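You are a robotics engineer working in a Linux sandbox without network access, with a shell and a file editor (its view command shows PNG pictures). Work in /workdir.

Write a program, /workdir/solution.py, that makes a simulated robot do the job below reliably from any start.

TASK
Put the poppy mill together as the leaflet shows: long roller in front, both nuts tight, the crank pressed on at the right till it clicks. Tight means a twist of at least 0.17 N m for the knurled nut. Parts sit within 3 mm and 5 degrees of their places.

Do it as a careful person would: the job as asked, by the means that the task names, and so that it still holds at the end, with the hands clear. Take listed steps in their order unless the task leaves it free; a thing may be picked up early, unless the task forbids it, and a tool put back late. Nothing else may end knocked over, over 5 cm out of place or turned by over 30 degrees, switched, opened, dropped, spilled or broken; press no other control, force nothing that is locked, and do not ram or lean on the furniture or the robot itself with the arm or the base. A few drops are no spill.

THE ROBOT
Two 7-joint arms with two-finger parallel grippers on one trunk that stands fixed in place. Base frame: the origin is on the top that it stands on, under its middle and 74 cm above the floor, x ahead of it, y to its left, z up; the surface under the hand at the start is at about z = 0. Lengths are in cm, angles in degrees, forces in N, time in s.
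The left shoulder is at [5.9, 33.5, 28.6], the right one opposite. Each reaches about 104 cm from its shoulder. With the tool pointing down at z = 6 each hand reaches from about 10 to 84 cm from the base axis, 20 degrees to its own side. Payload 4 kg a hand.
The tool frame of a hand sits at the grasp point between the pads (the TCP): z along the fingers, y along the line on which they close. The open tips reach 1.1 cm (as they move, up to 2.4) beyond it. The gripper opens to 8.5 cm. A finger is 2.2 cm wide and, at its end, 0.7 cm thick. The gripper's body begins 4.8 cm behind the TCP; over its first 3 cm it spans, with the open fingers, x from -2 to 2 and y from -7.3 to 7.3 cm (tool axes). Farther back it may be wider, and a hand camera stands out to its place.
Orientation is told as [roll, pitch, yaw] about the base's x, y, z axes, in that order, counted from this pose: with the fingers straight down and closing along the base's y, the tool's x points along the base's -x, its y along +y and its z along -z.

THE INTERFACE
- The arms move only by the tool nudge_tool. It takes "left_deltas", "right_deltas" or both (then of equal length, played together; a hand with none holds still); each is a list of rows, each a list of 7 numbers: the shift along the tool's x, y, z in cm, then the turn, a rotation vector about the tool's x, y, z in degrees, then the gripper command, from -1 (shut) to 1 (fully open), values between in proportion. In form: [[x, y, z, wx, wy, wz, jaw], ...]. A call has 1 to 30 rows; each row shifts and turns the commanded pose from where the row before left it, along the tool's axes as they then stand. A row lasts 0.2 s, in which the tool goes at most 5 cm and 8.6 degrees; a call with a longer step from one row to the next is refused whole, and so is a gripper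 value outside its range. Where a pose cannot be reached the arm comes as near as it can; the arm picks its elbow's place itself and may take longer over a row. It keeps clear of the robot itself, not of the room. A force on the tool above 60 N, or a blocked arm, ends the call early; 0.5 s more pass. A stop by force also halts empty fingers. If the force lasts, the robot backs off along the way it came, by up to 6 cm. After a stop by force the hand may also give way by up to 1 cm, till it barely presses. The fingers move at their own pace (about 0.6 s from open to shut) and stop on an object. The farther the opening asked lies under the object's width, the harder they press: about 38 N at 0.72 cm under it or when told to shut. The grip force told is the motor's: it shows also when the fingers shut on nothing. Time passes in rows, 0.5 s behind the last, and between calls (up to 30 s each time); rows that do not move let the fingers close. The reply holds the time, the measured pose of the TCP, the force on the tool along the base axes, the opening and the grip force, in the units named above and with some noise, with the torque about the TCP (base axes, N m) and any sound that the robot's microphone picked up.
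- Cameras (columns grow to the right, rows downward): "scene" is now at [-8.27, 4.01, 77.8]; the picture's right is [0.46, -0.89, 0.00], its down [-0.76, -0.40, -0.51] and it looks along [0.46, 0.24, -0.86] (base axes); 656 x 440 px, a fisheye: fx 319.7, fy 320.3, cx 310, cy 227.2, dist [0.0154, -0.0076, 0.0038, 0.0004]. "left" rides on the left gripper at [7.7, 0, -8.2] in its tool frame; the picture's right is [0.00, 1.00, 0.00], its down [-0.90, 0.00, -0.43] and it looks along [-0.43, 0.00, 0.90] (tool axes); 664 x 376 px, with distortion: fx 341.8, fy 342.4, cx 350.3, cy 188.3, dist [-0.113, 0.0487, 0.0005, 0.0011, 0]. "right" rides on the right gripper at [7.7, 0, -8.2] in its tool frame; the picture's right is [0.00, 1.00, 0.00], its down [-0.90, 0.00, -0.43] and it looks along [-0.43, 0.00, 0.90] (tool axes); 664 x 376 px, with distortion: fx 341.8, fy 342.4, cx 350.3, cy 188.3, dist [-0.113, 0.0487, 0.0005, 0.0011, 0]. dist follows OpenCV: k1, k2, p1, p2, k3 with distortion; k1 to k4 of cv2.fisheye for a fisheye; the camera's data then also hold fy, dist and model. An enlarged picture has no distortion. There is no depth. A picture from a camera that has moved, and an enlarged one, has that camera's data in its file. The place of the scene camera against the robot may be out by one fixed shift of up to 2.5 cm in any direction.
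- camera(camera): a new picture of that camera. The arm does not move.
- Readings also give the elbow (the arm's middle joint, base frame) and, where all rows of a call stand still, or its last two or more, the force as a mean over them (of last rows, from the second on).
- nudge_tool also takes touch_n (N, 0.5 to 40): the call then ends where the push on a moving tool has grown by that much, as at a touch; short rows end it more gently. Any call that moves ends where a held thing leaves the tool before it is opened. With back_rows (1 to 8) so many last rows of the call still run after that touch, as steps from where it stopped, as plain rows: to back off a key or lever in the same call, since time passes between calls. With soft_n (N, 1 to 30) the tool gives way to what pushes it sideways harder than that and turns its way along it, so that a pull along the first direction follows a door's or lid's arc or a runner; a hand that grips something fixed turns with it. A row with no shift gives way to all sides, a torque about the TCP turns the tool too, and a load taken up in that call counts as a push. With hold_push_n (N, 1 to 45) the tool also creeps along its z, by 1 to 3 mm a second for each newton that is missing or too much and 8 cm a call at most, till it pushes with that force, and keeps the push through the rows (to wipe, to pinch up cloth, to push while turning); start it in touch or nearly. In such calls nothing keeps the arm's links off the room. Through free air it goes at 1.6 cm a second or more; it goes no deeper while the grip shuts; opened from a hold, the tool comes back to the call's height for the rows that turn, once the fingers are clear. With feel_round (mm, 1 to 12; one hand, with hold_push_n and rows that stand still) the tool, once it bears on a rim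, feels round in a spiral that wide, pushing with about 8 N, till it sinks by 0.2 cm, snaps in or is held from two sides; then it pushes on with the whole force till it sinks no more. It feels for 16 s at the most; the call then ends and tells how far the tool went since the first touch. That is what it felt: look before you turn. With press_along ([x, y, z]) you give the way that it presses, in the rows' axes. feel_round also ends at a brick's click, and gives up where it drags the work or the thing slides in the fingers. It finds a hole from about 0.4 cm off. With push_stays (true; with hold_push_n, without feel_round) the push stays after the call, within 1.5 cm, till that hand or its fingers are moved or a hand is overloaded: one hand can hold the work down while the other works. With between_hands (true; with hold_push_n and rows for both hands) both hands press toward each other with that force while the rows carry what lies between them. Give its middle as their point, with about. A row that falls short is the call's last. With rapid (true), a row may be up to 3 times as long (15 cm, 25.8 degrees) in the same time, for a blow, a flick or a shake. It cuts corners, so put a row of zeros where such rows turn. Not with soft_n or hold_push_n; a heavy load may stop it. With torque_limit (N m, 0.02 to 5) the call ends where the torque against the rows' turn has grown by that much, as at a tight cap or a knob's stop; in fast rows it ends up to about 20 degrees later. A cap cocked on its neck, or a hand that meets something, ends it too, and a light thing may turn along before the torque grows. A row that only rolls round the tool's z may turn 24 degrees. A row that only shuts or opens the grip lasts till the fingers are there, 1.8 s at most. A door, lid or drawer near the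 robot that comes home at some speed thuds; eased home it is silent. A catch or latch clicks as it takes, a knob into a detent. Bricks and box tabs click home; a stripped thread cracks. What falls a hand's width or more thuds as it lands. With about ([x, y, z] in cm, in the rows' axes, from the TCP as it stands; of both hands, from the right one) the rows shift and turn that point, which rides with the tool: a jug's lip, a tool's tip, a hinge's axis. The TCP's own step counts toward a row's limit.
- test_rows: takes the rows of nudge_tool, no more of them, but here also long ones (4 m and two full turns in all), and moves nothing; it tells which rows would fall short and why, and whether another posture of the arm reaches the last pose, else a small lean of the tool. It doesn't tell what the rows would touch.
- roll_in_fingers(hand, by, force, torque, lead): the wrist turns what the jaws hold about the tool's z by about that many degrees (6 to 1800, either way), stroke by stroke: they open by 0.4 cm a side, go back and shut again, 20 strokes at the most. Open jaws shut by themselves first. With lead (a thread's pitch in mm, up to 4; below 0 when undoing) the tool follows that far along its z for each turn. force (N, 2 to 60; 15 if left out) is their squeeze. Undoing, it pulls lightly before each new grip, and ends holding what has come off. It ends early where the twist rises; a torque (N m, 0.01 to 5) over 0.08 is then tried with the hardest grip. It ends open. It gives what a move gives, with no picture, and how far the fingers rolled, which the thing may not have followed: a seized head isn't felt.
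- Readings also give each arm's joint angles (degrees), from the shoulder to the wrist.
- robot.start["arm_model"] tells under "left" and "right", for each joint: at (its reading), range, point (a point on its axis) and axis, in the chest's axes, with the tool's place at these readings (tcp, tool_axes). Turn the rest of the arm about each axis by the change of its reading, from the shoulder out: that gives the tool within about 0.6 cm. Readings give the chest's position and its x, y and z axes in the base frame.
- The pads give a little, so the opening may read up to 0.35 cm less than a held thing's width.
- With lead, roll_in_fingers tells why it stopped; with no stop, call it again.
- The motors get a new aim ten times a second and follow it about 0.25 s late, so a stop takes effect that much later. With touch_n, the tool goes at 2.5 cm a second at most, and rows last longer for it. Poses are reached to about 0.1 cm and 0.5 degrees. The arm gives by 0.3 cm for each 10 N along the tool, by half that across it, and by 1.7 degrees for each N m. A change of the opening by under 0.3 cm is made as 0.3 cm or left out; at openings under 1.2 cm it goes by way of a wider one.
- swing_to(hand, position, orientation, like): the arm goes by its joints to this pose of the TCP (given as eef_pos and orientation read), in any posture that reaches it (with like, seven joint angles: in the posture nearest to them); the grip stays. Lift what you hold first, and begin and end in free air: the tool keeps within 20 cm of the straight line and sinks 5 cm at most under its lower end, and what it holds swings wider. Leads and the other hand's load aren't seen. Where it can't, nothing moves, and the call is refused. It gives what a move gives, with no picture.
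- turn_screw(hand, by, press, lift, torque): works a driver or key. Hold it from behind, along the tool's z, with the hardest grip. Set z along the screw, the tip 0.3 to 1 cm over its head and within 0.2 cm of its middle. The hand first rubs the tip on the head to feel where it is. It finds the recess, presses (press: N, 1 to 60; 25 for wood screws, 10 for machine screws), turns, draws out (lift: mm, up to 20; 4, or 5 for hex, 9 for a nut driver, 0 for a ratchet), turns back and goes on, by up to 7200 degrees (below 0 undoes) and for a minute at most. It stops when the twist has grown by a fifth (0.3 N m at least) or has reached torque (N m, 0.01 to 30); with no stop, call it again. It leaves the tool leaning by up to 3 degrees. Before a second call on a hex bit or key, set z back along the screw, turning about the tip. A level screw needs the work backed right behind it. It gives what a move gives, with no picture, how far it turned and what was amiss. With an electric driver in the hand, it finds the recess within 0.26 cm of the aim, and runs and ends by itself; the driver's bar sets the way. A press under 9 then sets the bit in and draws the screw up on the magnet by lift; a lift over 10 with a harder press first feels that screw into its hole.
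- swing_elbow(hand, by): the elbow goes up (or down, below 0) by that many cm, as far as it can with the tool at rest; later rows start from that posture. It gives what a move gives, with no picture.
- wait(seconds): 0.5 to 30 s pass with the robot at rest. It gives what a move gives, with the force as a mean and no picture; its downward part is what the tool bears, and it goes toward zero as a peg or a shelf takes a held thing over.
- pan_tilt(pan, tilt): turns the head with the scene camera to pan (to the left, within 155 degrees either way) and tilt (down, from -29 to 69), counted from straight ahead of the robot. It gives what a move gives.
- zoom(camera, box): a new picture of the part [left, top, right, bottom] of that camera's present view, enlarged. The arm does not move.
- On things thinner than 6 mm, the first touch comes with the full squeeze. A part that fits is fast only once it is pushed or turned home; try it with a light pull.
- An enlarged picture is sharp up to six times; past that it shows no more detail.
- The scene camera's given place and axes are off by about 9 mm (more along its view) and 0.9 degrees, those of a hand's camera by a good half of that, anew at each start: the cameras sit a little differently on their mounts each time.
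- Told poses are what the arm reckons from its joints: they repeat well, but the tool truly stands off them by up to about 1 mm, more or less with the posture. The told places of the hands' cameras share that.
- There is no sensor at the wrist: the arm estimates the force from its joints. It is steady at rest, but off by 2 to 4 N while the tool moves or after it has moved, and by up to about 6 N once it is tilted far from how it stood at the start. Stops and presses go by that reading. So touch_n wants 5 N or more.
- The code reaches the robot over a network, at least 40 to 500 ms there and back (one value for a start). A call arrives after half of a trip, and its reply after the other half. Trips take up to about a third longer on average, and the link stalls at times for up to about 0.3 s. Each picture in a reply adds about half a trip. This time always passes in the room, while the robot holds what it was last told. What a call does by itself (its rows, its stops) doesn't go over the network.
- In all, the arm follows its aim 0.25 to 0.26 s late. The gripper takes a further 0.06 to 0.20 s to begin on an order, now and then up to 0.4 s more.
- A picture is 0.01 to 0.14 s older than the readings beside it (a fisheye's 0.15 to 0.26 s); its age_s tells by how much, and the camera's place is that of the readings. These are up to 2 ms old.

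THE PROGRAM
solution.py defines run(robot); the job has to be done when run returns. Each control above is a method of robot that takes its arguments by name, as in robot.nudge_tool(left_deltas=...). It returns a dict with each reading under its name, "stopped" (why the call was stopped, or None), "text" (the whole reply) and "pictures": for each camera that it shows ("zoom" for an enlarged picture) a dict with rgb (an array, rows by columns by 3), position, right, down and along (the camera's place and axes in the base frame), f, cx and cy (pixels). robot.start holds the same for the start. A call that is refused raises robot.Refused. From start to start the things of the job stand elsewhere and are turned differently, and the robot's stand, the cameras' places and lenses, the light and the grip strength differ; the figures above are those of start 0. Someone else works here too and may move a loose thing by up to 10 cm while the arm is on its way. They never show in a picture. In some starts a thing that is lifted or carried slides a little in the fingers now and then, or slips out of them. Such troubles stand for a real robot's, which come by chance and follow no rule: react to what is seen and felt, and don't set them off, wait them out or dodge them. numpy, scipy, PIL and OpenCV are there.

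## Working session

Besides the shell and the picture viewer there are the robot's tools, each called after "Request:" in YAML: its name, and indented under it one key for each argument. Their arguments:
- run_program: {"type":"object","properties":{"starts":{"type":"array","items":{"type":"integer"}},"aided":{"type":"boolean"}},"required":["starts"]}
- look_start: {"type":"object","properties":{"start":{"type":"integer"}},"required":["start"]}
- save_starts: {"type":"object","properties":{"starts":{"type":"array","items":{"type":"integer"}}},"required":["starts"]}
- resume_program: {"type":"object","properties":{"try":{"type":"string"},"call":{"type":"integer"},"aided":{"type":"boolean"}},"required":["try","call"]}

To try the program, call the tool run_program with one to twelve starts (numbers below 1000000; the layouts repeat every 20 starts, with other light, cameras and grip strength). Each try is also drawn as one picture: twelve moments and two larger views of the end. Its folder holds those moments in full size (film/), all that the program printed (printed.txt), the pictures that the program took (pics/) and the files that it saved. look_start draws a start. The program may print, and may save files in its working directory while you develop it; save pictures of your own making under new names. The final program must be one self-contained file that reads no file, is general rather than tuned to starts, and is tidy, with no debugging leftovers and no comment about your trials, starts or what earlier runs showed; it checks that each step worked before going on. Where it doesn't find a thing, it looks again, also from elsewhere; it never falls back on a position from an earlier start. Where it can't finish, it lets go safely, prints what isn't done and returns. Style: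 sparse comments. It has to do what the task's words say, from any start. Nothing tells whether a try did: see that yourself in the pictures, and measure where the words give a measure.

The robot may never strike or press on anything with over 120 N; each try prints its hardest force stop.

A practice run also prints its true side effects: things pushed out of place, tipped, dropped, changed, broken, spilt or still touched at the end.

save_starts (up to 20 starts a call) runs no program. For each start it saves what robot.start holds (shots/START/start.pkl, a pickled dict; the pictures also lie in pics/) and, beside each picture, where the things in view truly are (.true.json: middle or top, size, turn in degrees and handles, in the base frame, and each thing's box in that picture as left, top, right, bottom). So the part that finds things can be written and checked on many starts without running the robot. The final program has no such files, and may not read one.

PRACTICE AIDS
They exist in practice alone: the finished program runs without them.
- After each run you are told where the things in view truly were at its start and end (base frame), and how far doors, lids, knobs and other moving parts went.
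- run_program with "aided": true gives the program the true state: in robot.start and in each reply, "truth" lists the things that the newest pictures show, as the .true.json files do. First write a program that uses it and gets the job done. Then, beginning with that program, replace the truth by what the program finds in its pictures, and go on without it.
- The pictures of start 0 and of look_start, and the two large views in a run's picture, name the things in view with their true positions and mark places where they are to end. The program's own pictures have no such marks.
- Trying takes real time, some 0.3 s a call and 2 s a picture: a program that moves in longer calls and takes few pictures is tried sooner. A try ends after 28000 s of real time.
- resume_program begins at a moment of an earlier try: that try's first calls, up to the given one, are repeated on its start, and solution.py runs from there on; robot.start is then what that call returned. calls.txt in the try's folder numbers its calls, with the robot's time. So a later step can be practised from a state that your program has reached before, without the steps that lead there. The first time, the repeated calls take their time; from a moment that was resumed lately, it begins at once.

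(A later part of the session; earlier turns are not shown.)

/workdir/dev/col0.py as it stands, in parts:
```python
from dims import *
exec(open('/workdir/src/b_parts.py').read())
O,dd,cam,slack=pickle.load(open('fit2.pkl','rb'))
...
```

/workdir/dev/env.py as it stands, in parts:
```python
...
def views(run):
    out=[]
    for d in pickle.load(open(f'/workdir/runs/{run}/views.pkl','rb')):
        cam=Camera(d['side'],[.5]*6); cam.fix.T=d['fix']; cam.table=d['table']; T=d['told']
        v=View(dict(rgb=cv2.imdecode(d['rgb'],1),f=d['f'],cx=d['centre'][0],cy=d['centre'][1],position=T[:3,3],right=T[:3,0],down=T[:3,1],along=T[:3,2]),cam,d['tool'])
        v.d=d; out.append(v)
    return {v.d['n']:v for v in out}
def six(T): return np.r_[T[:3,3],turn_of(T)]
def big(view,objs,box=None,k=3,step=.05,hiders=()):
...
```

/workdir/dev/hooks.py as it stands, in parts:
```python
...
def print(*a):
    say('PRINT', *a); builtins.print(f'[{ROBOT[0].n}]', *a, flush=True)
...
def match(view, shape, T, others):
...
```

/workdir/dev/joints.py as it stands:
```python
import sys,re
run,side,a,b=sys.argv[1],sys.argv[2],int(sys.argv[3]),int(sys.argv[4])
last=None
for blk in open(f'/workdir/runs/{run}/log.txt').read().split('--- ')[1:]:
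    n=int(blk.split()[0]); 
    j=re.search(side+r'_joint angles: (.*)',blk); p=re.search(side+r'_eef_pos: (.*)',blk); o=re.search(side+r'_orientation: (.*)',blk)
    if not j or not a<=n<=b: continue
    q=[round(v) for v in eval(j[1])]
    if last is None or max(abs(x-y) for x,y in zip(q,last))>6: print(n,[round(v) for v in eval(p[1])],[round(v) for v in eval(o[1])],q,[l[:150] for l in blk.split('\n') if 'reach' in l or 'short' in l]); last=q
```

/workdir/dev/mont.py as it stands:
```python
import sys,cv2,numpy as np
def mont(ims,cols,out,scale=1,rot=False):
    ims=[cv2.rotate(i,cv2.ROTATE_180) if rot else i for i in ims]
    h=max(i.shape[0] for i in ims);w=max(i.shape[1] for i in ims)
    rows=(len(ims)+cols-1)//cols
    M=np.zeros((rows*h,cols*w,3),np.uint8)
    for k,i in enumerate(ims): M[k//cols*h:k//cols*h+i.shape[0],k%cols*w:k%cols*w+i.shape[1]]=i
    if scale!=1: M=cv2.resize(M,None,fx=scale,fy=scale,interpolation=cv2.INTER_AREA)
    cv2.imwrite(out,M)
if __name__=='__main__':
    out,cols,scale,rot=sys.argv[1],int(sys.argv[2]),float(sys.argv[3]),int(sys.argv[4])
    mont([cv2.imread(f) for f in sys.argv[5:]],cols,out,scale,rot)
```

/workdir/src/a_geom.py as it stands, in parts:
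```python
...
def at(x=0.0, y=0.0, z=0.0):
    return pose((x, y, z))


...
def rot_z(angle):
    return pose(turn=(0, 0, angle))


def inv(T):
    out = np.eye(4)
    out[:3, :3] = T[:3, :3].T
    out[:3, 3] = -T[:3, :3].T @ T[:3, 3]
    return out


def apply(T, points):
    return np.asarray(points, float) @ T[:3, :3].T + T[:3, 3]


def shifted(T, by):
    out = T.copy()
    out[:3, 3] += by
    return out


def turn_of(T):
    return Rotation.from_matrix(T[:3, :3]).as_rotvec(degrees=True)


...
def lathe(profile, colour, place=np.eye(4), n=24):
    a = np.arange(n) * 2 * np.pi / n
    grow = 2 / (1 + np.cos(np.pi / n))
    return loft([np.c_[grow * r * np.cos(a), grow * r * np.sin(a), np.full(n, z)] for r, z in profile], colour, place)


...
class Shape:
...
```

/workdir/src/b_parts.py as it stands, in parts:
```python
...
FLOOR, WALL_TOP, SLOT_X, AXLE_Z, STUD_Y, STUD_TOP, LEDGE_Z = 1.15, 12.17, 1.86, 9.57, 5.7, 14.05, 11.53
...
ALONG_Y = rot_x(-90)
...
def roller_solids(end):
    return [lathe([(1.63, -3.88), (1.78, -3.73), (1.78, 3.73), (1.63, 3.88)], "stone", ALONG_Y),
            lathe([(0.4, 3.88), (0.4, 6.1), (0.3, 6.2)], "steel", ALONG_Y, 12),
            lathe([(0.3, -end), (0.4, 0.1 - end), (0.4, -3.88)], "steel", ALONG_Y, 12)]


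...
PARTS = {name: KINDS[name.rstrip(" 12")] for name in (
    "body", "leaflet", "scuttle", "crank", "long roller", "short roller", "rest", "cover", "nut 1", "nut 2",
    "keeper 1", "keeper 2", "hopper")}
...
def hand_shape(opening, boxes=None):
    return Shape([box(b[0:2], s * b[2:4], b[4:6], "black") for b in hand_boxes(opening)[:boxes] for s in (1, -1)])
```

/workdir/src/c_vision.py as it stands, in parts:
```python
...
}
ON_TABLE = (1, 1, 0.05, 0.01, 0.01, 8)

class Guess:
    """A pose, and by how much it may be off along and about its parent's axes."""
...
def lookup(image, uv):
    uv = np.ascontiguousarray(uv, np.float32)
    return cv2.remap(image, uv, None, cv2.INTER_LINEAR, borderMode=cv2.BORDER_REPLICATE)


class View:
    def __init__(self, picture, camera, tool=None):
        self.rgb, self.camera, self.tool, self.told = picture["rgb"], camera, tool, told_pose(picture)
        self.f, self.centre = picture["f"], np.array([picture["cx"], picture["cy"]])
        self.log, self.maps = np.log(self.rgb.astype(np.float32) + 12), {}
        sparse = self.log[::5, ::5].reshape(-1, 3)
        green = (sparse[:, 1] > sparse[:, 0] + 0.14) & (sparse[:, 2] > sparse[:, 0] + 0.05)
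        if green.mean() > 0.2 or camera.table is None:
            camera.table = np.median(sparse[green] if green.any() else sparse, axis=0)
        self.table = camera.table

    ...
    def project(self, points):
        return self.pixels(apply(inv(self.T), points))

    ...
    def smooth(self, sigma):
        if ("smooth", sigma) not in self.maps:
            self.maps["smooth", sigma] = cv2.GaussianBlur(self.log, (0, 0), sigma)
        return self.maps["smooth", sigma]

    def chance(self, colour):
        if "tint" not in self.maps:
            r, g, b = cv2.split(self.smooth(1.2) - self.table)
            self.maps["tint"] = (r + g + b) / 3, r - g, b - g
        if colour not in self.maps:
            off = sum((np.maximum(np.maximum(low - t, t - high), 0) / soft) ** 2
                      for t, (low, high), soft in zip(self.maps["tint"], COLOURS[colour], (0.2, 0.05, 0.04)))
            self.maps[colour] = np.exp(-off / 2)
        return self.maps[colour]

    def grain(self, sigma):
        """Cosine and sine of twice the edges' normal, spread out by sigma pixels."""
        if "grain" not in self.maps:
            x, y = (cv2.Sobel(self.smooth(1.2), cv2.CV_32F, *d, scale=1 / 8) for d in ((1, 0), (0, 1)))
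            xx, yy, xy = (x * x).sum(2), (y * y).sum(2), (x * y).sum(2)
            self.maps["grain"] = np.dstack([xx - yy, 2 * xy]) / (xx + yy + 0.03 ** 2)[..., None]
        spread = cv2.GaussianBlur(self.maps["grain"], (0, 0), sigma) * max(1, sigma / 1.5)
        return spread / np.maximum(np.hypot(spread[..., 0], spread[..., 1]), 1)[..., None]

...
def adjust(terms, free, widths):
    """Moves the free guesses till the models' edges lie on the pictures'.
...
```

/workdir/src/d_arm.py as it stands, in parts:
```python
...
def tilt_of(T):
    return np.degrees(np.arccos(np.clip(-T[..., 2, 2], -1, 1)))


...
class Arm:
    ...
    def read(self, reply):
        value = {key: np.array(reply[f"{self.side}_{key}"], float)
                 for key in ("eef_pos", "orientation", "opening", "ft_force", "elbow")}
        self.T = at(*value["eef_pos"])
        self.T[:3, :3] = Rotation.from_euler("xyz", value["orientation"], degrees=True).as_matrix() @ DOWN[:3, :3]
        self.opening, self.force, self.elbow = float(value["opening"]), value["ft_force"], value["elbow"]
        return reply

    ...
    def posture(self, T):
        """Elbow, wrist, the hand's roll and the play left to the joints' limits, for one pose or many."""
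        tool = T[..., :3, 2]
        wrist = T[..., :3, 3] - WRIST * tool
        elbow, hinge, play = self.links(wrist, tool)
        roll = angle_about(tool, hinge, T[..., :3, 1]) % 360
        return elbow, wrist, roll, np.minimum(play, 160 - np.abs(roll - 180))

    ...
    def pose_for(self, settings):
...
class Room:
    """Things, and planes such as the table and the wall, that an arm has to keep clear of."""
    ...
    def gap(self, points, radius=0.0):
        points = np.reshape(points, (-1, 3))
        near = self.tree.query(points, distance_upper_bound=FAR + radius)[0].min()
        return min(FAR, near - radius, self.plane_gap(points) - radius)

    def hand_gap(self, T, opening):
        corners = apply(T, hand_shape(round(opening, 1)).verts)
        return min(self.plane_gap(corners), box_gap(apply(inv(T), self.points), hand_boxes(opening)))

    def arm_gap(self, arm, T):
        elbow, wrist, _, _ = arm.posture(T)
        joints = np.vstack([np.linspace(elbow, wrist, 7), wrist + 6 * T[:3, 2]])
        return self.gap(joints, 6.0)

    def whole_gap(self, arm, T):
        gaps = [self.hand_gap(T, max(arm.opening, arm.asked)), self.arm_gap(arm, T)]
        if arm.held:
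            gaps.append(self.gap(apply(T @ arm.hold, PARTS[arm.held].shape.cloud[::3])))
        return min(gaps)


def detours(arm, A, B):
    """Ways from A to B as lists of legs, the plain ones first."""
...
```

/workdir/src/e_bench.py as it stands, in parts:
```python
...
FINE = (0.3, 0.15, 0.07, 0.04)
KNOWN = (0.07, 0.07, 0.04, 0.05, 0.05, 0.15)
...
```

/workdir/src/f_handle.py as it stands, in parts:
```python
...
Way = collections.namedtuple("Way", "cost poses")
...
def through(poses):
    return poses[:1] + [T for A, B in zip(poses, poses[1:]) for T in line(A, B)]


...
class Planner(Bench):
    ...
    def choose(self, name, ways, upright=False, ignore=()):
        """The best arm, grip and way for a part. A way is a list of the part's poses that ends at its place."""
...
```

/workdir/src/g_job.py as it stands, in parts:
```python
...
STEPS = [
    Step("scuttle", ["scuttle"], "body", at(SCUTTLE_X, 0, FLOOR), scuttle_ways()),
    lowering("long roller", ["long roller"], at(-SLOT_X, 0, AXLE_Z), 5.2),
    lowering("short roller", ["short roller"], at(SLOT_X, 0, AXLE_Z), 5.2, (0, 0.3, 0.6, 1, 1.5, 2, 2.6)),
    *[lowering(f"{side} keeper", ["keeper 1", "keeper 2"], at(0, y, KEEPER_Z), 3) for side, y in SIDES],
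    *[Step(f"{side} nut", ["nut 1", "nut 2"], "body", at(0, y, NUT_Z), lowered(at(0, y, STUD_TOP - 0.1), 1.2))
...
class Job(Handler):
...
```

```bash
cd /workdir; python3 dev/joints.py 019_start2 left 300 420; grep -v "<lambda>" runs/019_start2/say.txt | cut -c1-170 | awk -F'[][ ]' '$2>=41 && $2<=52 || $2>=108 && $2<=117' | head -30
```

```text
300 [31, 45, 41] [0, 0, -111] [11, -6, 31, 93, 3, 93, -48] []
377 [42, 16, 11] [0, 0, 149] [28, 28, 4, 112, -3, 40, 9] []
382 [42, 16, 3] [0, 0, 150] [29, 37, 5, 116, -6, 26, 10] []
386 [42, 16, 18] [0, 0, 150] [30, 20, 6, 107, -3, 53, 8] []
387 [40, 2, 18] [-2, -2, 136] [45, 28, 3, 93, 0, 60, 2] []
390 [42, 14, 11] [2, 1, 149] [29, 27, 4, 112, -6, 40, 10] []
393 [42, 16, 6] [0, 0, 150] [28, 34, 5, 115, -5, 32, 10] []
396 [42, 16, 3] [0, 4, 150] [27, 36, 3, 120, -6, 20, 11] []
398 [41, 16, 9] [0, 4, 150] [29, 28, 5, 118, -4, 30, 9] []
403 [42, 16, 11] [0, 0, 150] [29, 28, 5, 112, -4, 40, 9] []
408 [42, 16, 3] [0, 0, 148] [28, 38, 3, 116, -5, 27, 11] []
412 [42, 16, 18] [0, 0, 148] [29, 21, 5, 107, -2, 53, 8] []
413 [40, 2, 18] [-2, -2, 136] [44, 29, 2, 93, 1, 60, 1] []
416 [42, 14, 11] [2, 1, 149] [28, 27, 3, 112, -5, 40, 9] []
419 [42, 16, 6] [0, 0, 150] [28, 34, 4, 115, -4, 31, 9] []
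[42 67s] choose scuttle left w 0.45 open 2.6500000000000004 pick [51.49 12.73  6.47] tilt 0 roll 169 play 36 put [33.64 -5.    7.61] tilt 0 roll 216 play 34 0.1s
[44 71s]   travel right True [ 25.81 -52.81  41.05] err [-0.04  0.08 -0.28  0.1  -0.2   0.18] elbow off 3 0.0s
[46 76s]   travel left True [51.49 12.73 14.47] err [ 0.09 -0.   -0.03  0.2  -0.2   0.19] elbow off 1 0.1s
[47 76s]   match inspect scuttle [0.78 0.99]
[47 76s]   inspect scuttle [52.92 18.07  0.03 -0.28 -0.18 76.66] moved [0.29 0.34]
[50 80s]   feel short 0.06 err [-0.04  0.05 -0.06 -0.17 -0.11 -0.14] F [-1.7 -1.2  1.8]
[51 82s]   jaws 0.0 0.48 F [-1.9 -1.3  1.6]
[52 83s]   travel left False [20.72 -5.    8.41] err [-17.41 -30.85  -1.12   0.13   0.17 -76.79] elbow off 1 1.1s
[52 83s] PRINT scuttle: the left arm finds no clear way
[109 159s]   travel left True [31.39 44.82 41.05] err [-0.13  0.04 -0.18  0.1   0.4   0.  ] elbow off 2 0.0s
[111 163s]   travel right True [ 35.54 -20.48  12.27] err [-0.01  0.08  0.05 -0.1   0.    0.03] elbow off 0 0.0s
[112 163s]   match inspect long roller [0.77 0.95]
[112 163s]   inspect long roller [ 35.49 -20.55   2.78  -0.    -0.03 165.85] moved [0.09 0.43]
[115 167s]   feel short -0.0 err [-0.03 -0.09  0.    0.    0.12  0.05] F [-0.9  0.4  0.5]
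[116 169s]   jaws 0.0 3.52 F [-0.6  0.   0. ]
[117 171s]   travel right False [37.93 -5.   16.27] err [ -15.53   -2.43    8.91    0.16   -0.13 -165.89] elbow off 0 0.6s
[117 171s] PRINT long roller: the right arm finds no clear way
```

```bash
cd /workdir; cat >> dev/env.py <<'EOF'
class Fake:
    Refused=RuntimeError
    def __init__(s,start): s.start=start
    def test_rows(s,**k): return {}
def load(run,n):
    d,arms,head=pickle.load(open(f'/workdir/runs/{run}/state{n}.pkl','rb'))
    job=Job(Fake(pickle.load(open(f'/workdir/runs/{run}/start.pkl','rb')))); job.__dict__.update(d)
    job.head.fix.T,job.head.table=head['T'],head['table']
    for a,s in zip(job.arms,arms):
        c=s.pop('camera'); a.__dict__.update(s); a.camera.fix.T,a.camera.table=c['T'],c['table']
    return job
def ways_of(job,step): return [Way(w.cost,[job.places[step.anchor]@T for T in w.poses]) for w in step.ways]
EOF
grep -A22 "^--- 387 " runs/019_start2/log.txt | grep "short\|stop" | cut -c1-220; for s in 5 6; do grep -v "<lambda>\|find scene\|travel\|match" runs/019_start$s/say.txt | cut -c1-200 | head -16 | tail -13; done; ls runs/019_start2/state*  | tr '\n' ' '; ls runs/019_start5/state* | tr '\n' ' '
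```

```text
[42 66s] choose scuttle right w 0.45 open 2.6500000000000004 pick [14.98 21.78  6.48] tilt 0 roll 234 play 43 put [28.61 -5.    7.61] tilt 0 roll 141 play 23 0.1s
[45 69s]   inspect scuttle [ 17.61  16.6   -0.04   0.44  -0.24 -62.96] moved [0.07 0.53]
[48 73s]   feel short -0.09 err [ 0.1   0.02  0.09 -0.02 -0.17 -0.16] F [-0.7  1.2 -0.5]
[49 74s]   jaws 0.0 0.0 F [-1.   1.2 -0.5]
[50 75s]   jaws 2.6500000000000004 2.68 F [-0.7  1.1 -0.5]
[50 75s] PRINT scuttle: the fingers didn't close on the scuttle
[53 80s] choose scuttle right w 0.45 open 2.6500000000000004 pick [14.94 21.71  6.43] tilt 0 roll 234 play 43 put [28.61 -5.    7.61] tilt 0 roll 141 play 23 0.1s
[57 81s]   find right scuttle 0.54 [  7.85  16.08   4.87  99.55 149.96   0.  ]
[57 81s]   inspect scuttle [  7.85  16.08   4.87  99.55 149.96   0.  ] moved [ 10.94 179.96]
[59 86s] choose scuttle NONE {} 0.0s
[59 86s] choose scuttle NONE {} 0.0s
[59 86s] PRINT ASIDE scuttle
[59 86s] choose scuttle NONE {} 0.0s
[42 81s] choose scuttle NONE {} 1.1s
[42 81s] choose scuttle NONE {} 0.9s
[42 81s] PRINT ASIDE scuttle
[42 81s] choose scuttle left w 7.7 open 8.5 pick [ 21.72 -10.42   3.8 ] tilt 0 roll 81 play 28 put [46.  36.9  3.8] tilt 0 roll 96 play 21 0.1s
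[47 93s]   inspect scuttle [  21.63  -10.5    -0.01    0.07    0.03 -151.3 ] moved [0.12 0.06]
[50 99s]   feel short -0.07 err [-0.02 -0.08  0.07 -0.01  0.04  0.4 ] F [ 1.6 -0.9  2.6]
[51 101s]   jaws 0.0 0.48 F [ 1.8 -0.5  2.4]
[52 102s]   jaws 8.5 8.47 F [ 1.7 -0.7  2.4]
[52 102s] PRINT scuttle: the fingers didn't close on the scuttle
[55 108s] choose scuttle NONE {} 1.1s
[55 108s] choose scuttle NONE {} 0.9s
[55 108s] PRINT ASIDE scuttle
[55 108s] choose scuttle left w 7.7 open 8.5 pick [ 21.63 -10.5    3.8 ] tilt 0 roll 81 play 28 put [46.  36.9  3.8] tilt 0 roll 96 play 21 0.1s
runs/019_start2/state105.pkl runs/019_start2/state107.pkl runs/019_start2/state128.pkl runs/019_start2/state152.pkl runs/019_start2/state174.pkl runs/019_start2/state193.pkl runs/019_start2/state212.pkl runs/019_start2/state231.pkl runs/019_start2/state248.pkl runs/019_start2/state250.pkl runs/019_start2/state272.pkl runs/019_start2/state274.pkl runs/019_start2/state296.pkl runs/019_start2/state298.pkl runs/019_start2/state319.pkl runs/019_start2/state321.pkl runs/019_start2/state343.pkl runs/019_start2/state372.pkl runs/019_start2/state40.pkl runs/019_start2/state401.pkl runs/019_start2/state42.pkl runs/019_start2/state427.pkl runs/019_start2/state453.pkl runs/019_start2/state467.pkl runs/019_start2/state482.pkl runs/019_start2/state505.pkl runs/019_start2/state511.pkl runs/019_start2/state62.pkl runs/019_start2/state74.pkl runs/019_start5/state116.pkl runs/019_start5/state134.pkl runs/019_start5/state152.pkl runs/019_start5/state170.pkl runs/019_start5/state188.pkl runs/019_start5/state206.pkl runs/019_start5/state224.pkl runs/019_start5/state240.pkl runs/019_start5/state40.pkl runs/019_start5/state42.pkl runs/019_start5/state53.pkl runs/019_start5/state59.pkl runs/019_start5/state80.pkl runs/019_start5/state98.pkl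 
```

```bash
cd /workdir; grep -v "<lambda>\|find scene\|travel" runs/019_start2/say.txt | cut -c1-170 | awk -F'[][ ]' '$2>=330 && $2<=340'; grep -v "<lambda>\|find scene\|travel" runs/019_start3/say.txt | cut -c1-170 | awk -F'[][ ]' '$2>=205 && $2<=223';  python3 dev/mont.py /tmp/m.png 2 1 0 runs/019_start2/o340_nut.jpg $(ls runs/019_start2/o33*_nut.jpg | tail -1) runs/019_start3/o223_nut.jpg $(ls runs/019_start3/o22[0-2]_nut.jpg | tail -1)
```

```text
[335 459s]   match sight nut [0.68 1.  ]
[335 459s]   sight hold [-0.08 -0.    0.12] [ 0.14 -2.24 -0.02]
[335 459s]   anchor [ 0.01 -0.03 -0.01 -0.   -0.    0.02]
[338 464s]   feel short 0.63 err [ 0.06 -0.04 -0.63 -0.36 -0.04  0.01] F [-0.3 -0.3 -5.1]
[339 485s]   roll 240 0.27 False 240.0 z 16.92
[340 485s]   anchor [ 0.   -0.04 -0.01  0.   -0.   -0.02]
[340 485s]   match check nut [0.23 1.  ]
[340 485s] PRINT left nut: the nut 1 isn't to be seen where it was put
[209 468s]   match sight nut [0.72 0.86]
[209 468s]   sight hold [-0.16  0.01  0.12] [ 0.1  -2.2   0.02]
[209 468s]   anchor [ 0.06 -0.04 -0.    0.01  0.01  0.03]
[212 473s]   feel short 0.63 err [ 0.01  0.05 -0.64 -0.21  0.09 -0.1 ] F [0.5 0.3 2.4]
[213 483s]   roll 240 0.27 False 240.0 z 16.86
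[214 483s]   anchor [ 0.1   0.04  0.02 -0.    0.01 -0.01]
[214 483s]   match check nut [0.83 1.  ]
[214 483s] CHECK nut 2 [ -0.01  -5.74  14.02  -0.    -1.26 -30.84]
[216 544s]   roll 720 0.27 False 720.0 z 16.63
[217 544s]   anchor [ 0.12  0.06  0.01 -0.    0.01 -0.  ]
[217 544s]   match check nut [0.82 1.  ]
[217 544s] CHECK nut 2 [ -0.01  -5.74  13.82  -0.09  -1.53 -31.74]
[219 603s]   roll 720 0.27 False 720.0 z 16.56
[220 603s]   anchor [0.09 0.03 0.01 0.   0.01 0.  ]
[220 603s]   match check nut [0.85 1.  ]
[220 603s] CHECK nut 2 [ -0.01  -5.74  13.63   0.12  -1.4  -32.42]
[222 655s]   roll 720 0.27 True 469.0 z 16.32
[223 655s]   anchor [ 0.04  0.01 -0.    0.01  0.   -0.05]
[223 655s]   match check nut [0.22 1.  ]
[223 655s] PRINT right nut: the nut 2 isn't to be seen where it was put
```

View /tmp/m.png

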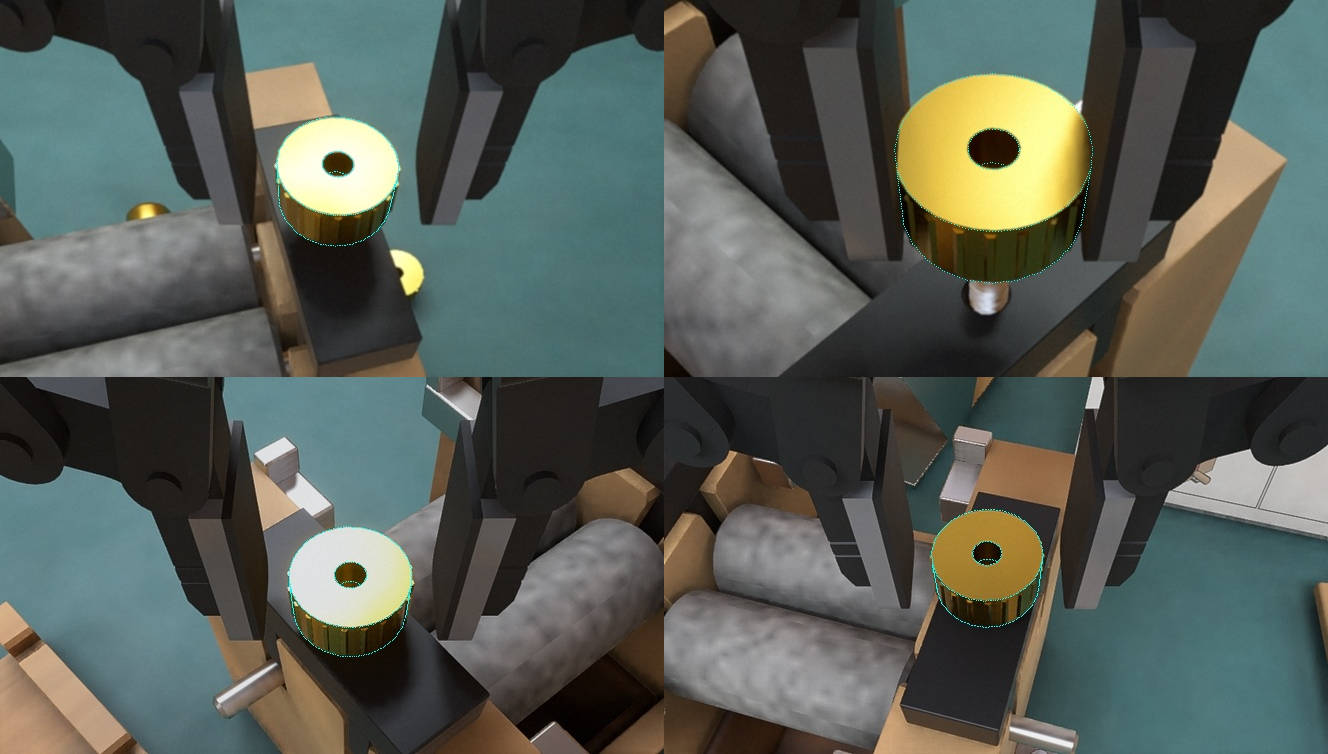

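```bash
cd /workdir; grep -v "<lambda>\|find scene\|travel\|match" runs/019_start5/say.txt | cut -c1-200 | sed -n 17,42p | uniq -f2; cat > dev/r1.py <<'EOF'
exec(open('/workdir/dev/env.py').read())
def why(job,arm,goal):
    room=job.room(arm)
    ends=[(T,0.7*room.whole_gap(arm,T),min(0,arm.posture(T)[3]-1)) for T in (arm.T,goal)]
    print('ends',[(round(g,2),round(float(arm.posture(T)[2])),round(float(arm.posture(T)[3]))) for T,g,p in ends])
    for k,legs in enumerate(detours(arm,arm.T,goal)):
        if k>7: break
        path=sum(legs,[])
        needs=[min([2.2]+[gap+0.15*np.linalg.norm(T[:3,3]-E[:3,3]) for E,gap,_ in ends]) for T in path]
        sl=np.array([room.whole_gap(arm,T)-n for T,n in zip(path,needs)]); i=sl.argmin()
        T=path[i]
        print(k,len(path),'play',arm.posture(np.array(path))[3].min().round(),'worst',i,sl[i].round(2),T[:3,3],'hand',round(room.hand_gap(T,max(arm.opening,arm.asked)),2),'arm',round(room.arm_gap(arm,T),2))
for n,step in ((42,STEPS[0]),(107,STEPS[1])):
    job=load('019_start2',n); name=step.names[0]
    p=job.choose(name,ways_of(job,step)); arm=p.arm
    other=[a for a in job.arms if a is not arm][0]
    other.T=other.pose_for([np.radians(45*np.sign(other.shoulder[1])),28,72,0,0,-1,180]); other.elbow=other.posture(other.T)[0]
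    arm.T=shifted(job.places.pop(name)@p.grip,3*Z); arm.held,arm.hold,arm.opening,arm.asked=name,inv(p.grip),p.width,0
    why(job,arm,p.poses[0]@p.grip)
job=load('019_start6',42)
ways=ways_of(job,STEPS[0])
for n,T in job.places.items():
    if n not in('scuttle','body'):
        r=Room([(PARTS[n].shape,T)],[]); g=[round(min(r.gap(apply(P,PARTS['scuttle'].shape.cloud)) for P in through(w.poses)),1) for w in ways]
        if min(g)<3: print(n,g)
print(six(job.places['body']))
EOF
python3 dev/r1.py
```

```text
[59 86s] choose scuttle NONE {} 0.1s
[59 86s] choose scuttle NONE {} 0.0s
[59 86s] choose scuttle NONE {} 0.1s
[59 86s] choose scuttle NONE {} 0.2s
[59 86s] choose scuttle NONE {} 0.1s
[59 86s] choose scuttle NONE {} 0.2s
[59 86s] choose scuttle NONE {} 0.1s
[59 86s] choose scuttle NONE {} 0.2s
[59 86s] choose scuttle NONE {} 0.1s
[59 86s] choose scuttle right w 7.7 open 8.5 pick [ 7.85 16.08  2.27] tilt 0 roll 155 play 30 put [ 37.1 -52.    2.3] tilt 0 roll 149 play 14 0.1s
[63 93s]   inspect scuttle [   7.92   15.9     4.86  -97.11 -151.03   -0.39] moved [0.2  1.75]
[66 98s]   feel short -0.01 err [ 0.05  0.05  0.01 -0.03 -0.01  0.12] F [-0.5  0.8  0.4]
[67 99s]   jaws 0.0 7.69 F [-0.3  0.6  1.1]
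[73 112s]   sight hold [-0.18 -0.02  0.27] [-0.17  2.3   0.28]
[75 115s]   feel short 0.17 err [ 0.04  0.07 -0.17 -0.17  0.3   0.18] F [-0.3  1.   1. ]
[76 116s]   jaws 8.5 8.51 F [-0.3  0.9 -1.1]
[78 118s]   inspect scuttle [ 37.07 -52.09   4.85 179.89  -0.01   0.67] moved [0.08 0.22]
[80 121s] choose scuttle NONE {} 0.0s
[80 121s] PRINT ASIDE scuttle
[80 121s] choose scuttle NONE {} 0.1s
ends [(2.1, 169, 40), (np.float64(0.42), 201, 29)]
0 11 play 29.0 worst 2 -2.2 [44.59  5.36  9.19] hand 0.0 arm 3.0
1 14 play 29.0 worst 4 -2.2 [41.95  3.26 12.  ] hand 0.0 arm 3.0
2 18 play 29.0 worst 9 -2.17 [33.21 -1.78 18.  ] hand 3.0 arm 3.0
3 22 play 29.0 worst 17 -1.41 [20.72 -5.   18.8 ] hand 3.0 arm 3.0
4 26 play 29.0 worst 21 -1.39 [20.72 -5.   19.21] hand 3.0 arm 3.0
5 30 play 23.0 worst 25 -1.28 [20.72 -5.   19.45] hand 3.0 arm 3.0
6 34 play 11.0 worst 29 -1.18 [20.72 -5.   19.61] hand 3.0 arm 3.0
7 38 play -3.0 worst 34 -1.13 [20.72 -5.   16.9 ] hand 3.0 arm 3.0
ends [(np.float64(0.09), 308, 18), (np.float64(0.7), 131, 44)]
0 26 play 19.0 worst 15 -1.73 [ 37.81 -11.37  12.81] hand 0.0 arm 3.0
1 29 play 23.0 worst 16 -1.78 [ 37.74 -11.98  14.46] hand 0.0 arm 3.0
2 31 play 24.0 worst 20 -0.82 [ 37.87 -10.75  18.  ] hand 2.02 arm 3.0
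3 35 play 24.0 worst 1 -0.81 [ 35.54 -20.48  12.85] hand 3.0 arm 3.0
4 39 play 24.0 worst 1 -0.84 [ 35.54 -20.48  12.96] hand 3.0 arm 3.0
5 43 play 24.0 worst 1 -0.81 [ 35.54 -20.48  13.02] hand 3.0 arm 3.0
6 47 play 17.0 worst 1 -0.82 [ 35.54 -20.48  13.06] hand 3.0 arm 3.0
7 51 play 5.0 worst 1 -0.85 [ 35.54 -20.48  13.09] hand 3.0 arm 3.0
[39.78 -9.98  0.    0.    0.   -0.02]
```

```bash
cd /workdir; grep -v "<lambda>\|find scene\|travel" runs/019_start6/say.txt | cut -c1-200 | awk -F'[][ ]' '$2>=56 && $2<=61' | uniq -f2 | head -8; cat > dev/r2.py <<'EOF'
exec(open('/workdir/dev/env.py').read())
import collections
def debug(job,name,ways,up=False):
    C=collections.Counter()
    pc,lc=job.pick_cost,job.place_cost
    def a(arm,*r):
        o=pc(arm,*r); C['pick',arm.side,r[2],bool(np.isfinite(o[0]))]+=1; return o
    def b(arm,tools,w,room):
        o=lc(arm,tools,w,room); C['put',arm.side,w,bool(np.isfinite(o)), 'arm' if min(room.arm_gap(arm,T) for T in tools)<1 else '']+=1; return o
    job.pick_cost,job.place_cost=a,b
    p=job.choose(name,ways,up); print(p is not None,dict(C))
    del job.pick_cost,job.place_cost
if __name__=='__main__':
    job=load('019_start6',42)
    print(job.walls,{n:T[:2,3] for n,T in job.places.items()})
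    debug(job,'scuttle',ways_of(job,STEPS[0]))
    room=job.room(None,'scuttle')
    for g,w,c in PARTS['scuttle'].grips[:48]:
        T=job.places['scuttle']@g
        if tilt_of(T)<20: print(tilt_of(T).round(),T[:3,3],T[:3,0],[ (round(room.hand_gap(T,2),2),round(room.arm_gap(a,T),1),a.posture(T)[3].round()) for a in job.arms])
EOF
python3 dev/r2.py
```

```text
[58 112s]   match inspect scuttle [0.08 1.  ]
[59 112s]   find left scuttle 0.74 [26.63 -2.15  3.77 87.98 22.3  22.3 ]
[59 112s]   inspect scuttle [26.63 -2.15  3.77 87.98 22.3  22.3 ] moved [ 10.44 179.79]
[61 118s] choose scuttle NONE {} 0.0s
[61 118s] PRINT ASIDE scuttle
[61 118s] choose scuttle NONE {} 0.1s
[61 118s] choose scuttle NONE {} 0.2s
[61 118s] choose scuttle NONE {} 0.1s
[(np.float32(-1.0), np.float32(-0.0), 0, np.float32(78.0))] {'body': array([39.78, -9.98]), 'leaflet': array([ 67.68, -38.62]), 'scuttle': array([ 21.72, -10.42]), 'crank': array([ 45.31, -46.09]), 'long roller': array([ 31.11, -32.14]), 'short roller': array([ 24.48, -34.99]), 'rest': array([ 27.82, -33.62]), 'cover': array([ 46.59, -26.77]), 'nut 1': array([39.34, 20.39]), 'nut 2': array([42.79, 11.97]), 'keeper 1': array([22.28,  3.19]), 'keeper 2': array([57.81, 13.7 ]), 'hopper': array([53.91, 13.05])}
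False {('pick', 'right', 0.45, False): 13, ('pick', 'left', 7.7, True): 7, ('put', 'left', 7.7, False, ''): 21, ('pick', 'left', 0.45, True): 21, ('put', 'left', 0.45, False, ''): 63, ('pick', 'right', 0.45, True): 6, ('put', 'right', 0.45, False, ''): 18, ('pick', 'right', 7.7, True): 2, ('put', 'right', 7.7, False, ''): 6, ('pick', 'left', 0.45, False): 15, ('pick', 'left', 7.7, False): 8, ('pick', 'right', 7.7, False): 1}
15.0 [27.04 -8.12  6.39] [ 0.46 -0.85 -0.26] [(0.0, 3.0, np.float64(51.0)), (0.0, 3.0, np.float64(16.0))]
0.0 [26.79 -7.65  6.46] [ 0.48 -0.88 -0.  ] [(0.0, 3.0, np.float64(31.0)), (0.0, 3.0, np.float64(17.0))]
15.0 [26.53 -7.18  6.39] [ 0.46 -0.85  0.26] [(0.0, 3.0, np.float64(5.0)), (0.0, 3.0, np.float64(18.0))]
15.0 [27.04 -8.12  6.39] [-0.46  0.85  0.26] [(0.0, 3.0, np.float64(-19.0)), (0.0, 3.0, np.float64(16.0))]
0.0 [26.79 -7.65  6.46] [-0.48  0.88  0.  ] [(0.0, 3.0, np.float64(-18.0)), (0.0, 3.0, np.float64(17.0))]
15.0 [26.53 -7.18  6.39] [-0.46  0.85 -0.26] [(0.0, 3.0, np.float64(-16.0)), (0.0, 3.0, np.float64(30.0))]
```

```bash
cd /workdir; export OMP_NUM_THREADS=1 OPENBLAS_NUM_THREADS=1; cat > dev/r3.py <<'EOF'
exec(open('/workdir/dev/env.py').read())
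import re
S=[]
for run in ('019_start4','019_start2','019_start3','013_start0'):
    V=views(run)
    txt=open(f'runs/{run}/'+('say.txt' if run[:3]!='013' else 'printed.txt')).read()
    for m in list(re.finditer(r'\[(\d+) \d+s\] CHECK (long|short) roller',txt))[:3]:
        v=V[int(m[1])]; name=m[2]+' roller'; P=v.d['places']; B=P['body']
        rel=inv(B)@P[name]; y=rel[:3,1]
        T=B@at(np.sign(rel[0,3])*SLOT_X,0,AXLE_Z)@rot_z(0 if y[1]>0 else 180)
        hid=[(PARTS[n].shape,X) for n,X in P.items() if n!=name]+[(hand_shape(round(v.d['opening'],1),6),v.tool)]
        g=Guess(B,KNOWN); adjust([(v,PARTS['body'].shape,g,False,[h for h in hid if h[0] is not PARTS['body'].shape]+[(PARTS[name].shape,T)])],[g],FINE[1:])
        S.append((run,int(m[1]),v,g.T@inv(B)@T,hid,name))
pickle.dump([(s[0],s[1]) for s in S],open('/tmp/S.pkl','wb'))
ims=[]
for run,n,v,T,hid,name in (S[0],S[7]):
    im=big(v,[(PARTS['short roller'].shape,T)],k=3,step=.12,hiders=hid); uv=v.project(T[None,:3,3])[0]; c=(np.array(v.rgb.shape[1::-1])-uv)*3
    ims.append(im[max(0,int(c[1])-480):int(c[1])+560,max(0,int(c[0])-300):int(c[0])+300])
mont(ims,2,'/tmp/m.png')
for run,n,v,T,hid,name in S:
    g=Guess(T,(.3,.3,.3,3,3,3)); adjust([(v,PARTS['short roller'].shape,g,False,hid)],[g],FINE)
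    print(run,n,six(inv(T)@g.T),np.round(match(v,PARTS['short roller'].shape,g.T,hid),2),np.round(match(v,PARTS['short roller'].shape,T,hid),2))
EOF
python3 dev/r3.py
```

```text
019_start4 87 [0.01 0.05 0.28 1.01 0.07 0.1 ] [0.67 0.72] [0.48 0.7 ]
019_start4 106 [-0.05  0.02  0.2   0.4   0.14  0.08] [0.71 0.64] [0.47 0.7 ]
019_start4 125 [-0.02  0.12  0.41  1.86  0.18 -0.3 ] [0.71 0.72] [0.44 0.71]
019_start2 150 [ 0.05  0.06  0.29  0.98 -0.22 -0.29] [0.75 0.67] [0.53 0.66]
019_start2 172 [ 0.06  0.08  0.31  1.38 -1.28 -0.07] [0.81 0.65] [0.54 0.71]
019_start2 191 [ 0.02  0.1   0.32  1.44  0.45 -0.49] [0.76 0.69] [0.5 0.7]
019_start3 87 [-0.03 -0.06  0.18 -0.02  1.28 -0.03] [0.72 0.7 ] [0.65 0.67]
019_start3 110 [ 0.08 -0.1   0.21 -1.07  0.75  0.43] [0.94 0.43] [0.8  0.43]
013_start0 80 [-0.04 -0.21  0.2  -0.77  0.51 -0.29] [0.72 0.66] [0.52 0.71]
013_start0 100 [ 0.07 -0.13  0.15 -0.74 -0.27  0.2 ] [0.86 0.44] [0.77 0.45]
```

View /tmp/m.png

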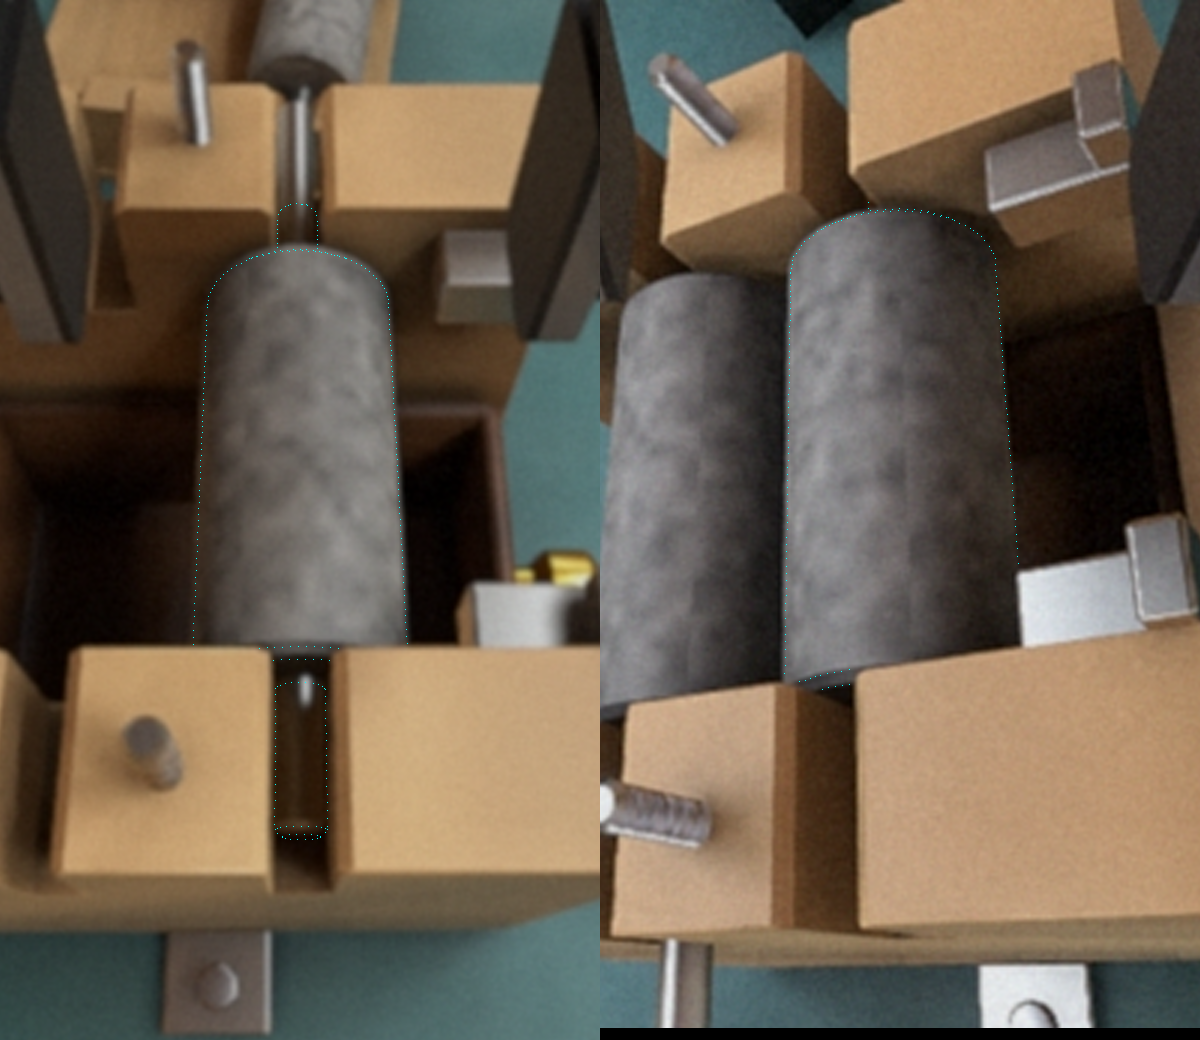

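```bash
cd /workdir; export OMP_NUM_THREADS=1 OPENBLAS_NUM_THREADS=1; sed -i 's/^ims=\[\]/"""/; s/^mont(ims,2,.*/"""/' dev/r3.py; python3 - <<'EOF'
s=open('/workdir/dev/r3.py').read()
s=s[:s.index('"""')]+'''
def variant(mode):
    def edges_near(self, uv, normal, sigma):
        step = max(0.5, sigma / 4)
        offsets = np.arange(-np.ceil(3 * sigma / step) - 2, np.ceil(3 * sigma / step) + 3) * step
        blur = max(0.75, round(sigma / 2.5) / 2)
        lines = uv[:, None] + offsets[:, None] * normal[:, None]
        along = normal[:, None, ::-1] * [2, -2]
        if mode=='log': profile = sum(lookup(self.smooth(blur), lines + k * along) for k in (-1, 0, 1)) / 3
        else:
            if (mode,blur) not in self.maps: self.maps[mode,blur]=cv2.GaussianBlur((self.rgb.astype(np.float32)+12)**mode,(0,0),blur)
            profile = sum(lookup(self.maps[mode,blur], lines + k * along) for k in (-1, 0, 1)) / 3
            profile = profile/(profile.mean(1,keepdims=True))/mode
        slope = np.linalg.norm(profile[:, 2:] - profile[:, :-2], axis=2) / (2 * step) * max(1, blur)
        left, mid, right = slope[:, :-2], slope[:, 1:-1], slope[:, 2:]
        peak = (mid > left) & (mid >= right)
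        where = offsets[2:-2] + step * peak * 0.5 * (left - right) / np.minimum(left - 2 * mid + right, -1e-9)
        return where, peak * mid
    View.edges_near=edges_near
for mode in ('log',1,2):
  variant(mode)
  for R,L in ((1.8,3.9),):
    sh=Shape([lathe([(R-.15,-L),(R,.15-L),(R,L-.15),(R-.15,L)],"stone",ALONG_Y,48)]+roller_solids(6.2)[1:])
    out=[]
    for run,n,v,T,hid,name in S:
        g=Guess(T,(.3,.3,.3,3,3,3)); adjust([(v,sh,g,False,hid)],[g],FINE); out.append(np.r_[six(inv(T)@g.T),match(v,sh,g.T,hid)[0]])
    out=np.array(out); print(mode,R,L,'z',out[:,2],'rx',out[:,3].std().round(2),'m',out[:,6].mean().round(2))
'''
open('/workdir/dev/r3.py','w').write(s)
EOF
python3 dev/r3.py
```

```text
log 1.8 3.9 z [0.28 0.14 0.32 0.1  0.24 0.09 0.13 0.12 0.06 0.02] rx 1.02 m 0.8
1 1.8 3.9 z [ 0.03  0.05  0.07  0.02  0.01  0.    0.03  0.04 -0.02 -0.03] rx 0.81 m 0.81
2 1.8 3.9 z [-0.03 -0.02 -0.03 -0.04 -0.08 -0.07 -0.08 -0.01 -0.04 -0.07] rx 0.38 m 0.81
```

```bash
cd /workdir; export OMP_NUM_THREADS=1 OPENBLAS_NUM_THREADS=1; python3 - <<'EOF'
p='src/c_vision.py'; s=open(p).read()
s=s.replace("""        self.log, self.maps = np.log(self.rgb.astype(np.float32) + 12), {}
        sparse = self.log[::5, ::5].reshape(-1, 3)
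""","""        self.values, self.maps = self.rgb.astype(np.float32) + 12, {}
        sparse = np.log(self.values[::5, ::5]).reshape(-1, 3)
""")
s=s.replace("""cv2.GaussianBlur(self.log, (0, 0), sigma)""","""cv2.GaussianBlur(self.values, (0, 0), sigma)""")
s=s.replace("""r, g, b = cv2.split(self.smooth(1.2) - self.table)""","""r, g, b = cv2.split(np.log(self.smooth(1.2)) - self.table)""")
s=s.replace("""cv2.Sobel(self.smooth(1.2), cv2""","""cv2.Sobel(np.log(self.smooth(1.2)), cv2""")
s=s.replace("""        profile = sum(lookup(self.smooth(blur), lines + k * along) for k in (-1, 0, 1)) / 3
""","""        profile = sum(lookup(self.smooth(blur), lines + k * along) for k in (-1, 0, 1))
        profile /= profile.mean(1, keepdims=True)
""")
s=s.replace("""            self.maps[colour] = np.exp(-off / 2)
""","""            self.maps[colour] = np.exp(-off / 2)
            if colour in SHINY:
                glare = np.clip((self.smooth(1.2)[..., :2].min(2) - 235) / 15, 0, 0.9)
                self.maps[colour] = np.maximum(self.maps[colour], glare)
""")
s=s.replace("ON_TABLE = (1, 1, 0.05","SHINY = (\"brass\", \"steel\")\nON_TABLE = (1, 1, 0.05")
open(p,'w').write(s)
p='src/b_parts.py'; s=open(p).read()
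s=s.replace("""[(1.63, -3.88), (1.78, -3.73), (1.78, 3.73), (1.63, 3.88)], "stone", ALONG_Y)""","""[(1.65, -3.9), (1.8, -3.75), (1.8, 3.75), (1.65, 3.9)], "stone", ALONG_Y, 36)""")
s=s.replace("[(0.4, 3.88), (0.4, 6.1)","[(0.4, 3.9), (0.4, 6.1)").replace("(0.4, -3.88)]","(0.4, -3.9)]")
open(p,'w').write(s)
EOF
cat > dev/r4.py <<'EOF'
exec(open('/workdir/dev/env.py').read())
import re
S=[]
for run in ('018_start0','019_start3','019_start2'):
    V=views(run)
    txt=open(f'runs/{run}/'+('say.txt' if run[:3]=='019' else 'printed.txt')).read()
    for m in re.finditer(r'\[(\d+) \d+s\]   match check nut',txt):
        v=V[int(m[1])]; P=v.d['places']; name=min((n for n in P if 'nut' in n),key=lambda n:np.linalg.norm(P[n][:3,3]-v.tool[:3,3]))
        hid=[(PARTS[n].shape,X) for n,X in P.items() if n!=name]+[(hand_shape(round(v.d['opening'],1),6),v.tool)]
        S.append((run,int(m[1]),v,at(*P[name][:3,3]),hid))
for rt,rb,zb in ((1.24,1.24,.4),(1.22,1.22,.4),(1.22,1.2,.4),(1.22,1.22,.45),(1.2,1.2,.4),(1.22,1.22,.35)):
    sh=Shape([lathe([(0.32, 0.6), (0.32, 0), (0.8, 0), (0.8, zb), (rb, zb), (rt, 1.55), (0.32, 1.55), (0.32, 0.9)],"brass")])
    out=[]
    for run,n,v,T,hid in S:
        g=Guess(T,(.3,.3,.3,3,3,3)); adjust([(v,sh,g,False,hid)],[g],FINE)
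        out.append(np.r_[(inv(v.tool)@g.T)[:3,3]-(inv(v.tool)@T)[:3,3], (v.tool[:3,:3].T@turn_of(g.T))[:2],match(v,sh,g.T,hid)[0],g.T[2,3]])
    out=np.array(out); print(rt,rb,zb,out.mean(0)[:6],out.std(0)[:5],'min',out[:,5].min().round(2),'lowest z',np.sort(out[:,6])[:6].mean().round(2))
EOF
python3 dev/r4.py; python3 dev/t1.py 0 2 6 2>&1 | tail -12 | cut -c1-250; cat dev/t1.py
```

```text
1.24 1.24 0.4 [ 0.    0.    0.1   0.27 -1.07  0.75] [0.05 0.05 0.12 0.36 0.27] min 0.23 lowest z 13.44
1.22 1.22 0.4 [ 0.09  0.   -0.03  0.26 -1.37  0.74] [0.05 0.05 0.11 0.34 0.28] min 0.23 lowest z 13.56
1.22 1.2 0.4 [ 0.14  0.   -0.07  0.26 -0.81  0.76] [0.05 0.04 0.11 0.31 0.28] min 0.23 lowest z 13.6
1.22 1.22 0.45 [ 0.15  0.   -0.08  0.28 -0.72  0.76] [0.05 0.04 0.11 0.35 0.27] min 0.23 lowest z 13.61
1.2 1.2 0.4 [ 0.18  0.   -0.15  0.29 -1.71  0.73] [0.05 0.04 0.12 0.35 0.28] min 0.22 lowest z 13.69
1.22 1.22 0.35 [ 0.04  0.    0.02  0.29 -2.05  0.72] [0.05 0.05 0.11 0.35 0.31] min 0.21 lowest z 13.51
Traceback (most recent call last):
  File "/workdir/dev/t1.py", line 9, in <module>
    v,L=scene(s)
        ~~~~~^^^
  File "/workdir/dev/t1.py", line 6, in scene
    return View(mosaic(L[1],L[2:8]),cam),L
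                ~~~~~~^^^^^^^^^^^^^
  File "/workdir/src/c_vision.py", line 275, in mosaic
    rgb = cv2.fisheye.undistortImage(raw["rgb"], lens, np.array(raw["dist"]), Knew=flat, new_size=size)
cv2.error: OpenCV(4.12.0) /io/opencv/modules/calib3d/src/fisheye.cpp:526: error: (-215:Assertion failed) K.size() == Size(3, 3) && (D.empty() || D.total() == 4) in function 'initUndistortRectifyMap'

exec(open('/workdir/dev/env.py').read())
from scipy.spatial import Delaunay
def scene(s):
    L=pickle.load(open(glob.glob(f'/workdir/runs/0*_start{s}/log.pkl')[0],'rb'))
    cam=Camera('scene',[1.5]*3+[.7]*3)
    return View(mosaic(L[1],L[2:8]),cam),L
if __name__=='__main__':
  for s in map(int,sys.argv[1:]):
    v,L=scene(s)
    grid=np.stack(np.meshgrid(np.arange(-10,100,1.),np.arange(-75,75,1.),[0.]),-1).reshape(-1,3)
    uv=v.project(grid); t=cv2.erode(v.chance('table'),np.ones((7,7)))
    ok=v.holds(uv)&(lookup(t,uv[None])[0]>.6)
    hull=Delaunay(cv2.convexHull(grid[ok,:2].astype(np.float32))[:,0])
    area=lambda P: hull.find_simplex(P[:,:2])>=0
    known=[];txt=f'{s}: '
    for n in ('body','leaflet','scuttle','long roller','short roller','rest','cover','crank','hopper','keeper 1','keeper 2','nut 1','nut 2'):
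        k=PARTS[n]; t0=time.time()
        lies=k.lies[:k.usual] if 'roller' not in n else [at(z=2.78)]
        sc,T=find(v,k,lies,area,known,(1,1,1,.01,.01,8))
        txt+=f'{n} {sc:.2f} ({time.time()-t0:.1f}s) '
        if T is not None and sc>.2: known.append((k.shape,T))
    print(txt,flush=True)
    cv2.imwrite(f'/tmp/s{s}.png',draw(v,known,step=.25))
```

```bash
cd /workdir; export OMP_NUM_THREADS=1 OPENBLAS_NUM_THREADS=1; cat > /tmp/a.py <<'EOF'
exec(open('/workdir/dev/env.py').read())
for run,n,uv in (('019_start3',223,(664-340,376-180)),('019_start2',340,(664-335,376-185)),('019_start2',340,(664-330,376-135))):
    v=views(run)[n]; v.chance('brass'); print(v.rgb[uv[1],uv[0]],[round(float(t[uv[1],uv[0]]),2) for t in v.maps['tint']], np.exp(v.table)-12)
EOF
python3 /tmp/a.py; ls -d runs/009_* runs/010_* | tr '\n' ' '
```

```text
[223 225 224] [0.56, 0.28, -0.04] [ 98. 135. 140.]
[255 255 228] [0.77, 0.33, -0.11] [ 84. 121. 122.]
[255 255 211] [0.74, 0.33, -0.18] [ 84. 121. 122.]
runs/009_start100 runs/009_start101 runs/009_start102 runs/009_start103 runs/009_start104 runs/009_start105 runs/009_start106 runs/009_start107 runs/009_start108 runs/009_start109 runs/009_start110 runs/009_start111 runs/010_start112 runs/010_start113 runs/010_start114 runs/010_start115 runs/010_start116 runs/010_start117 runs/010_start118 runs/010_start119 
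```

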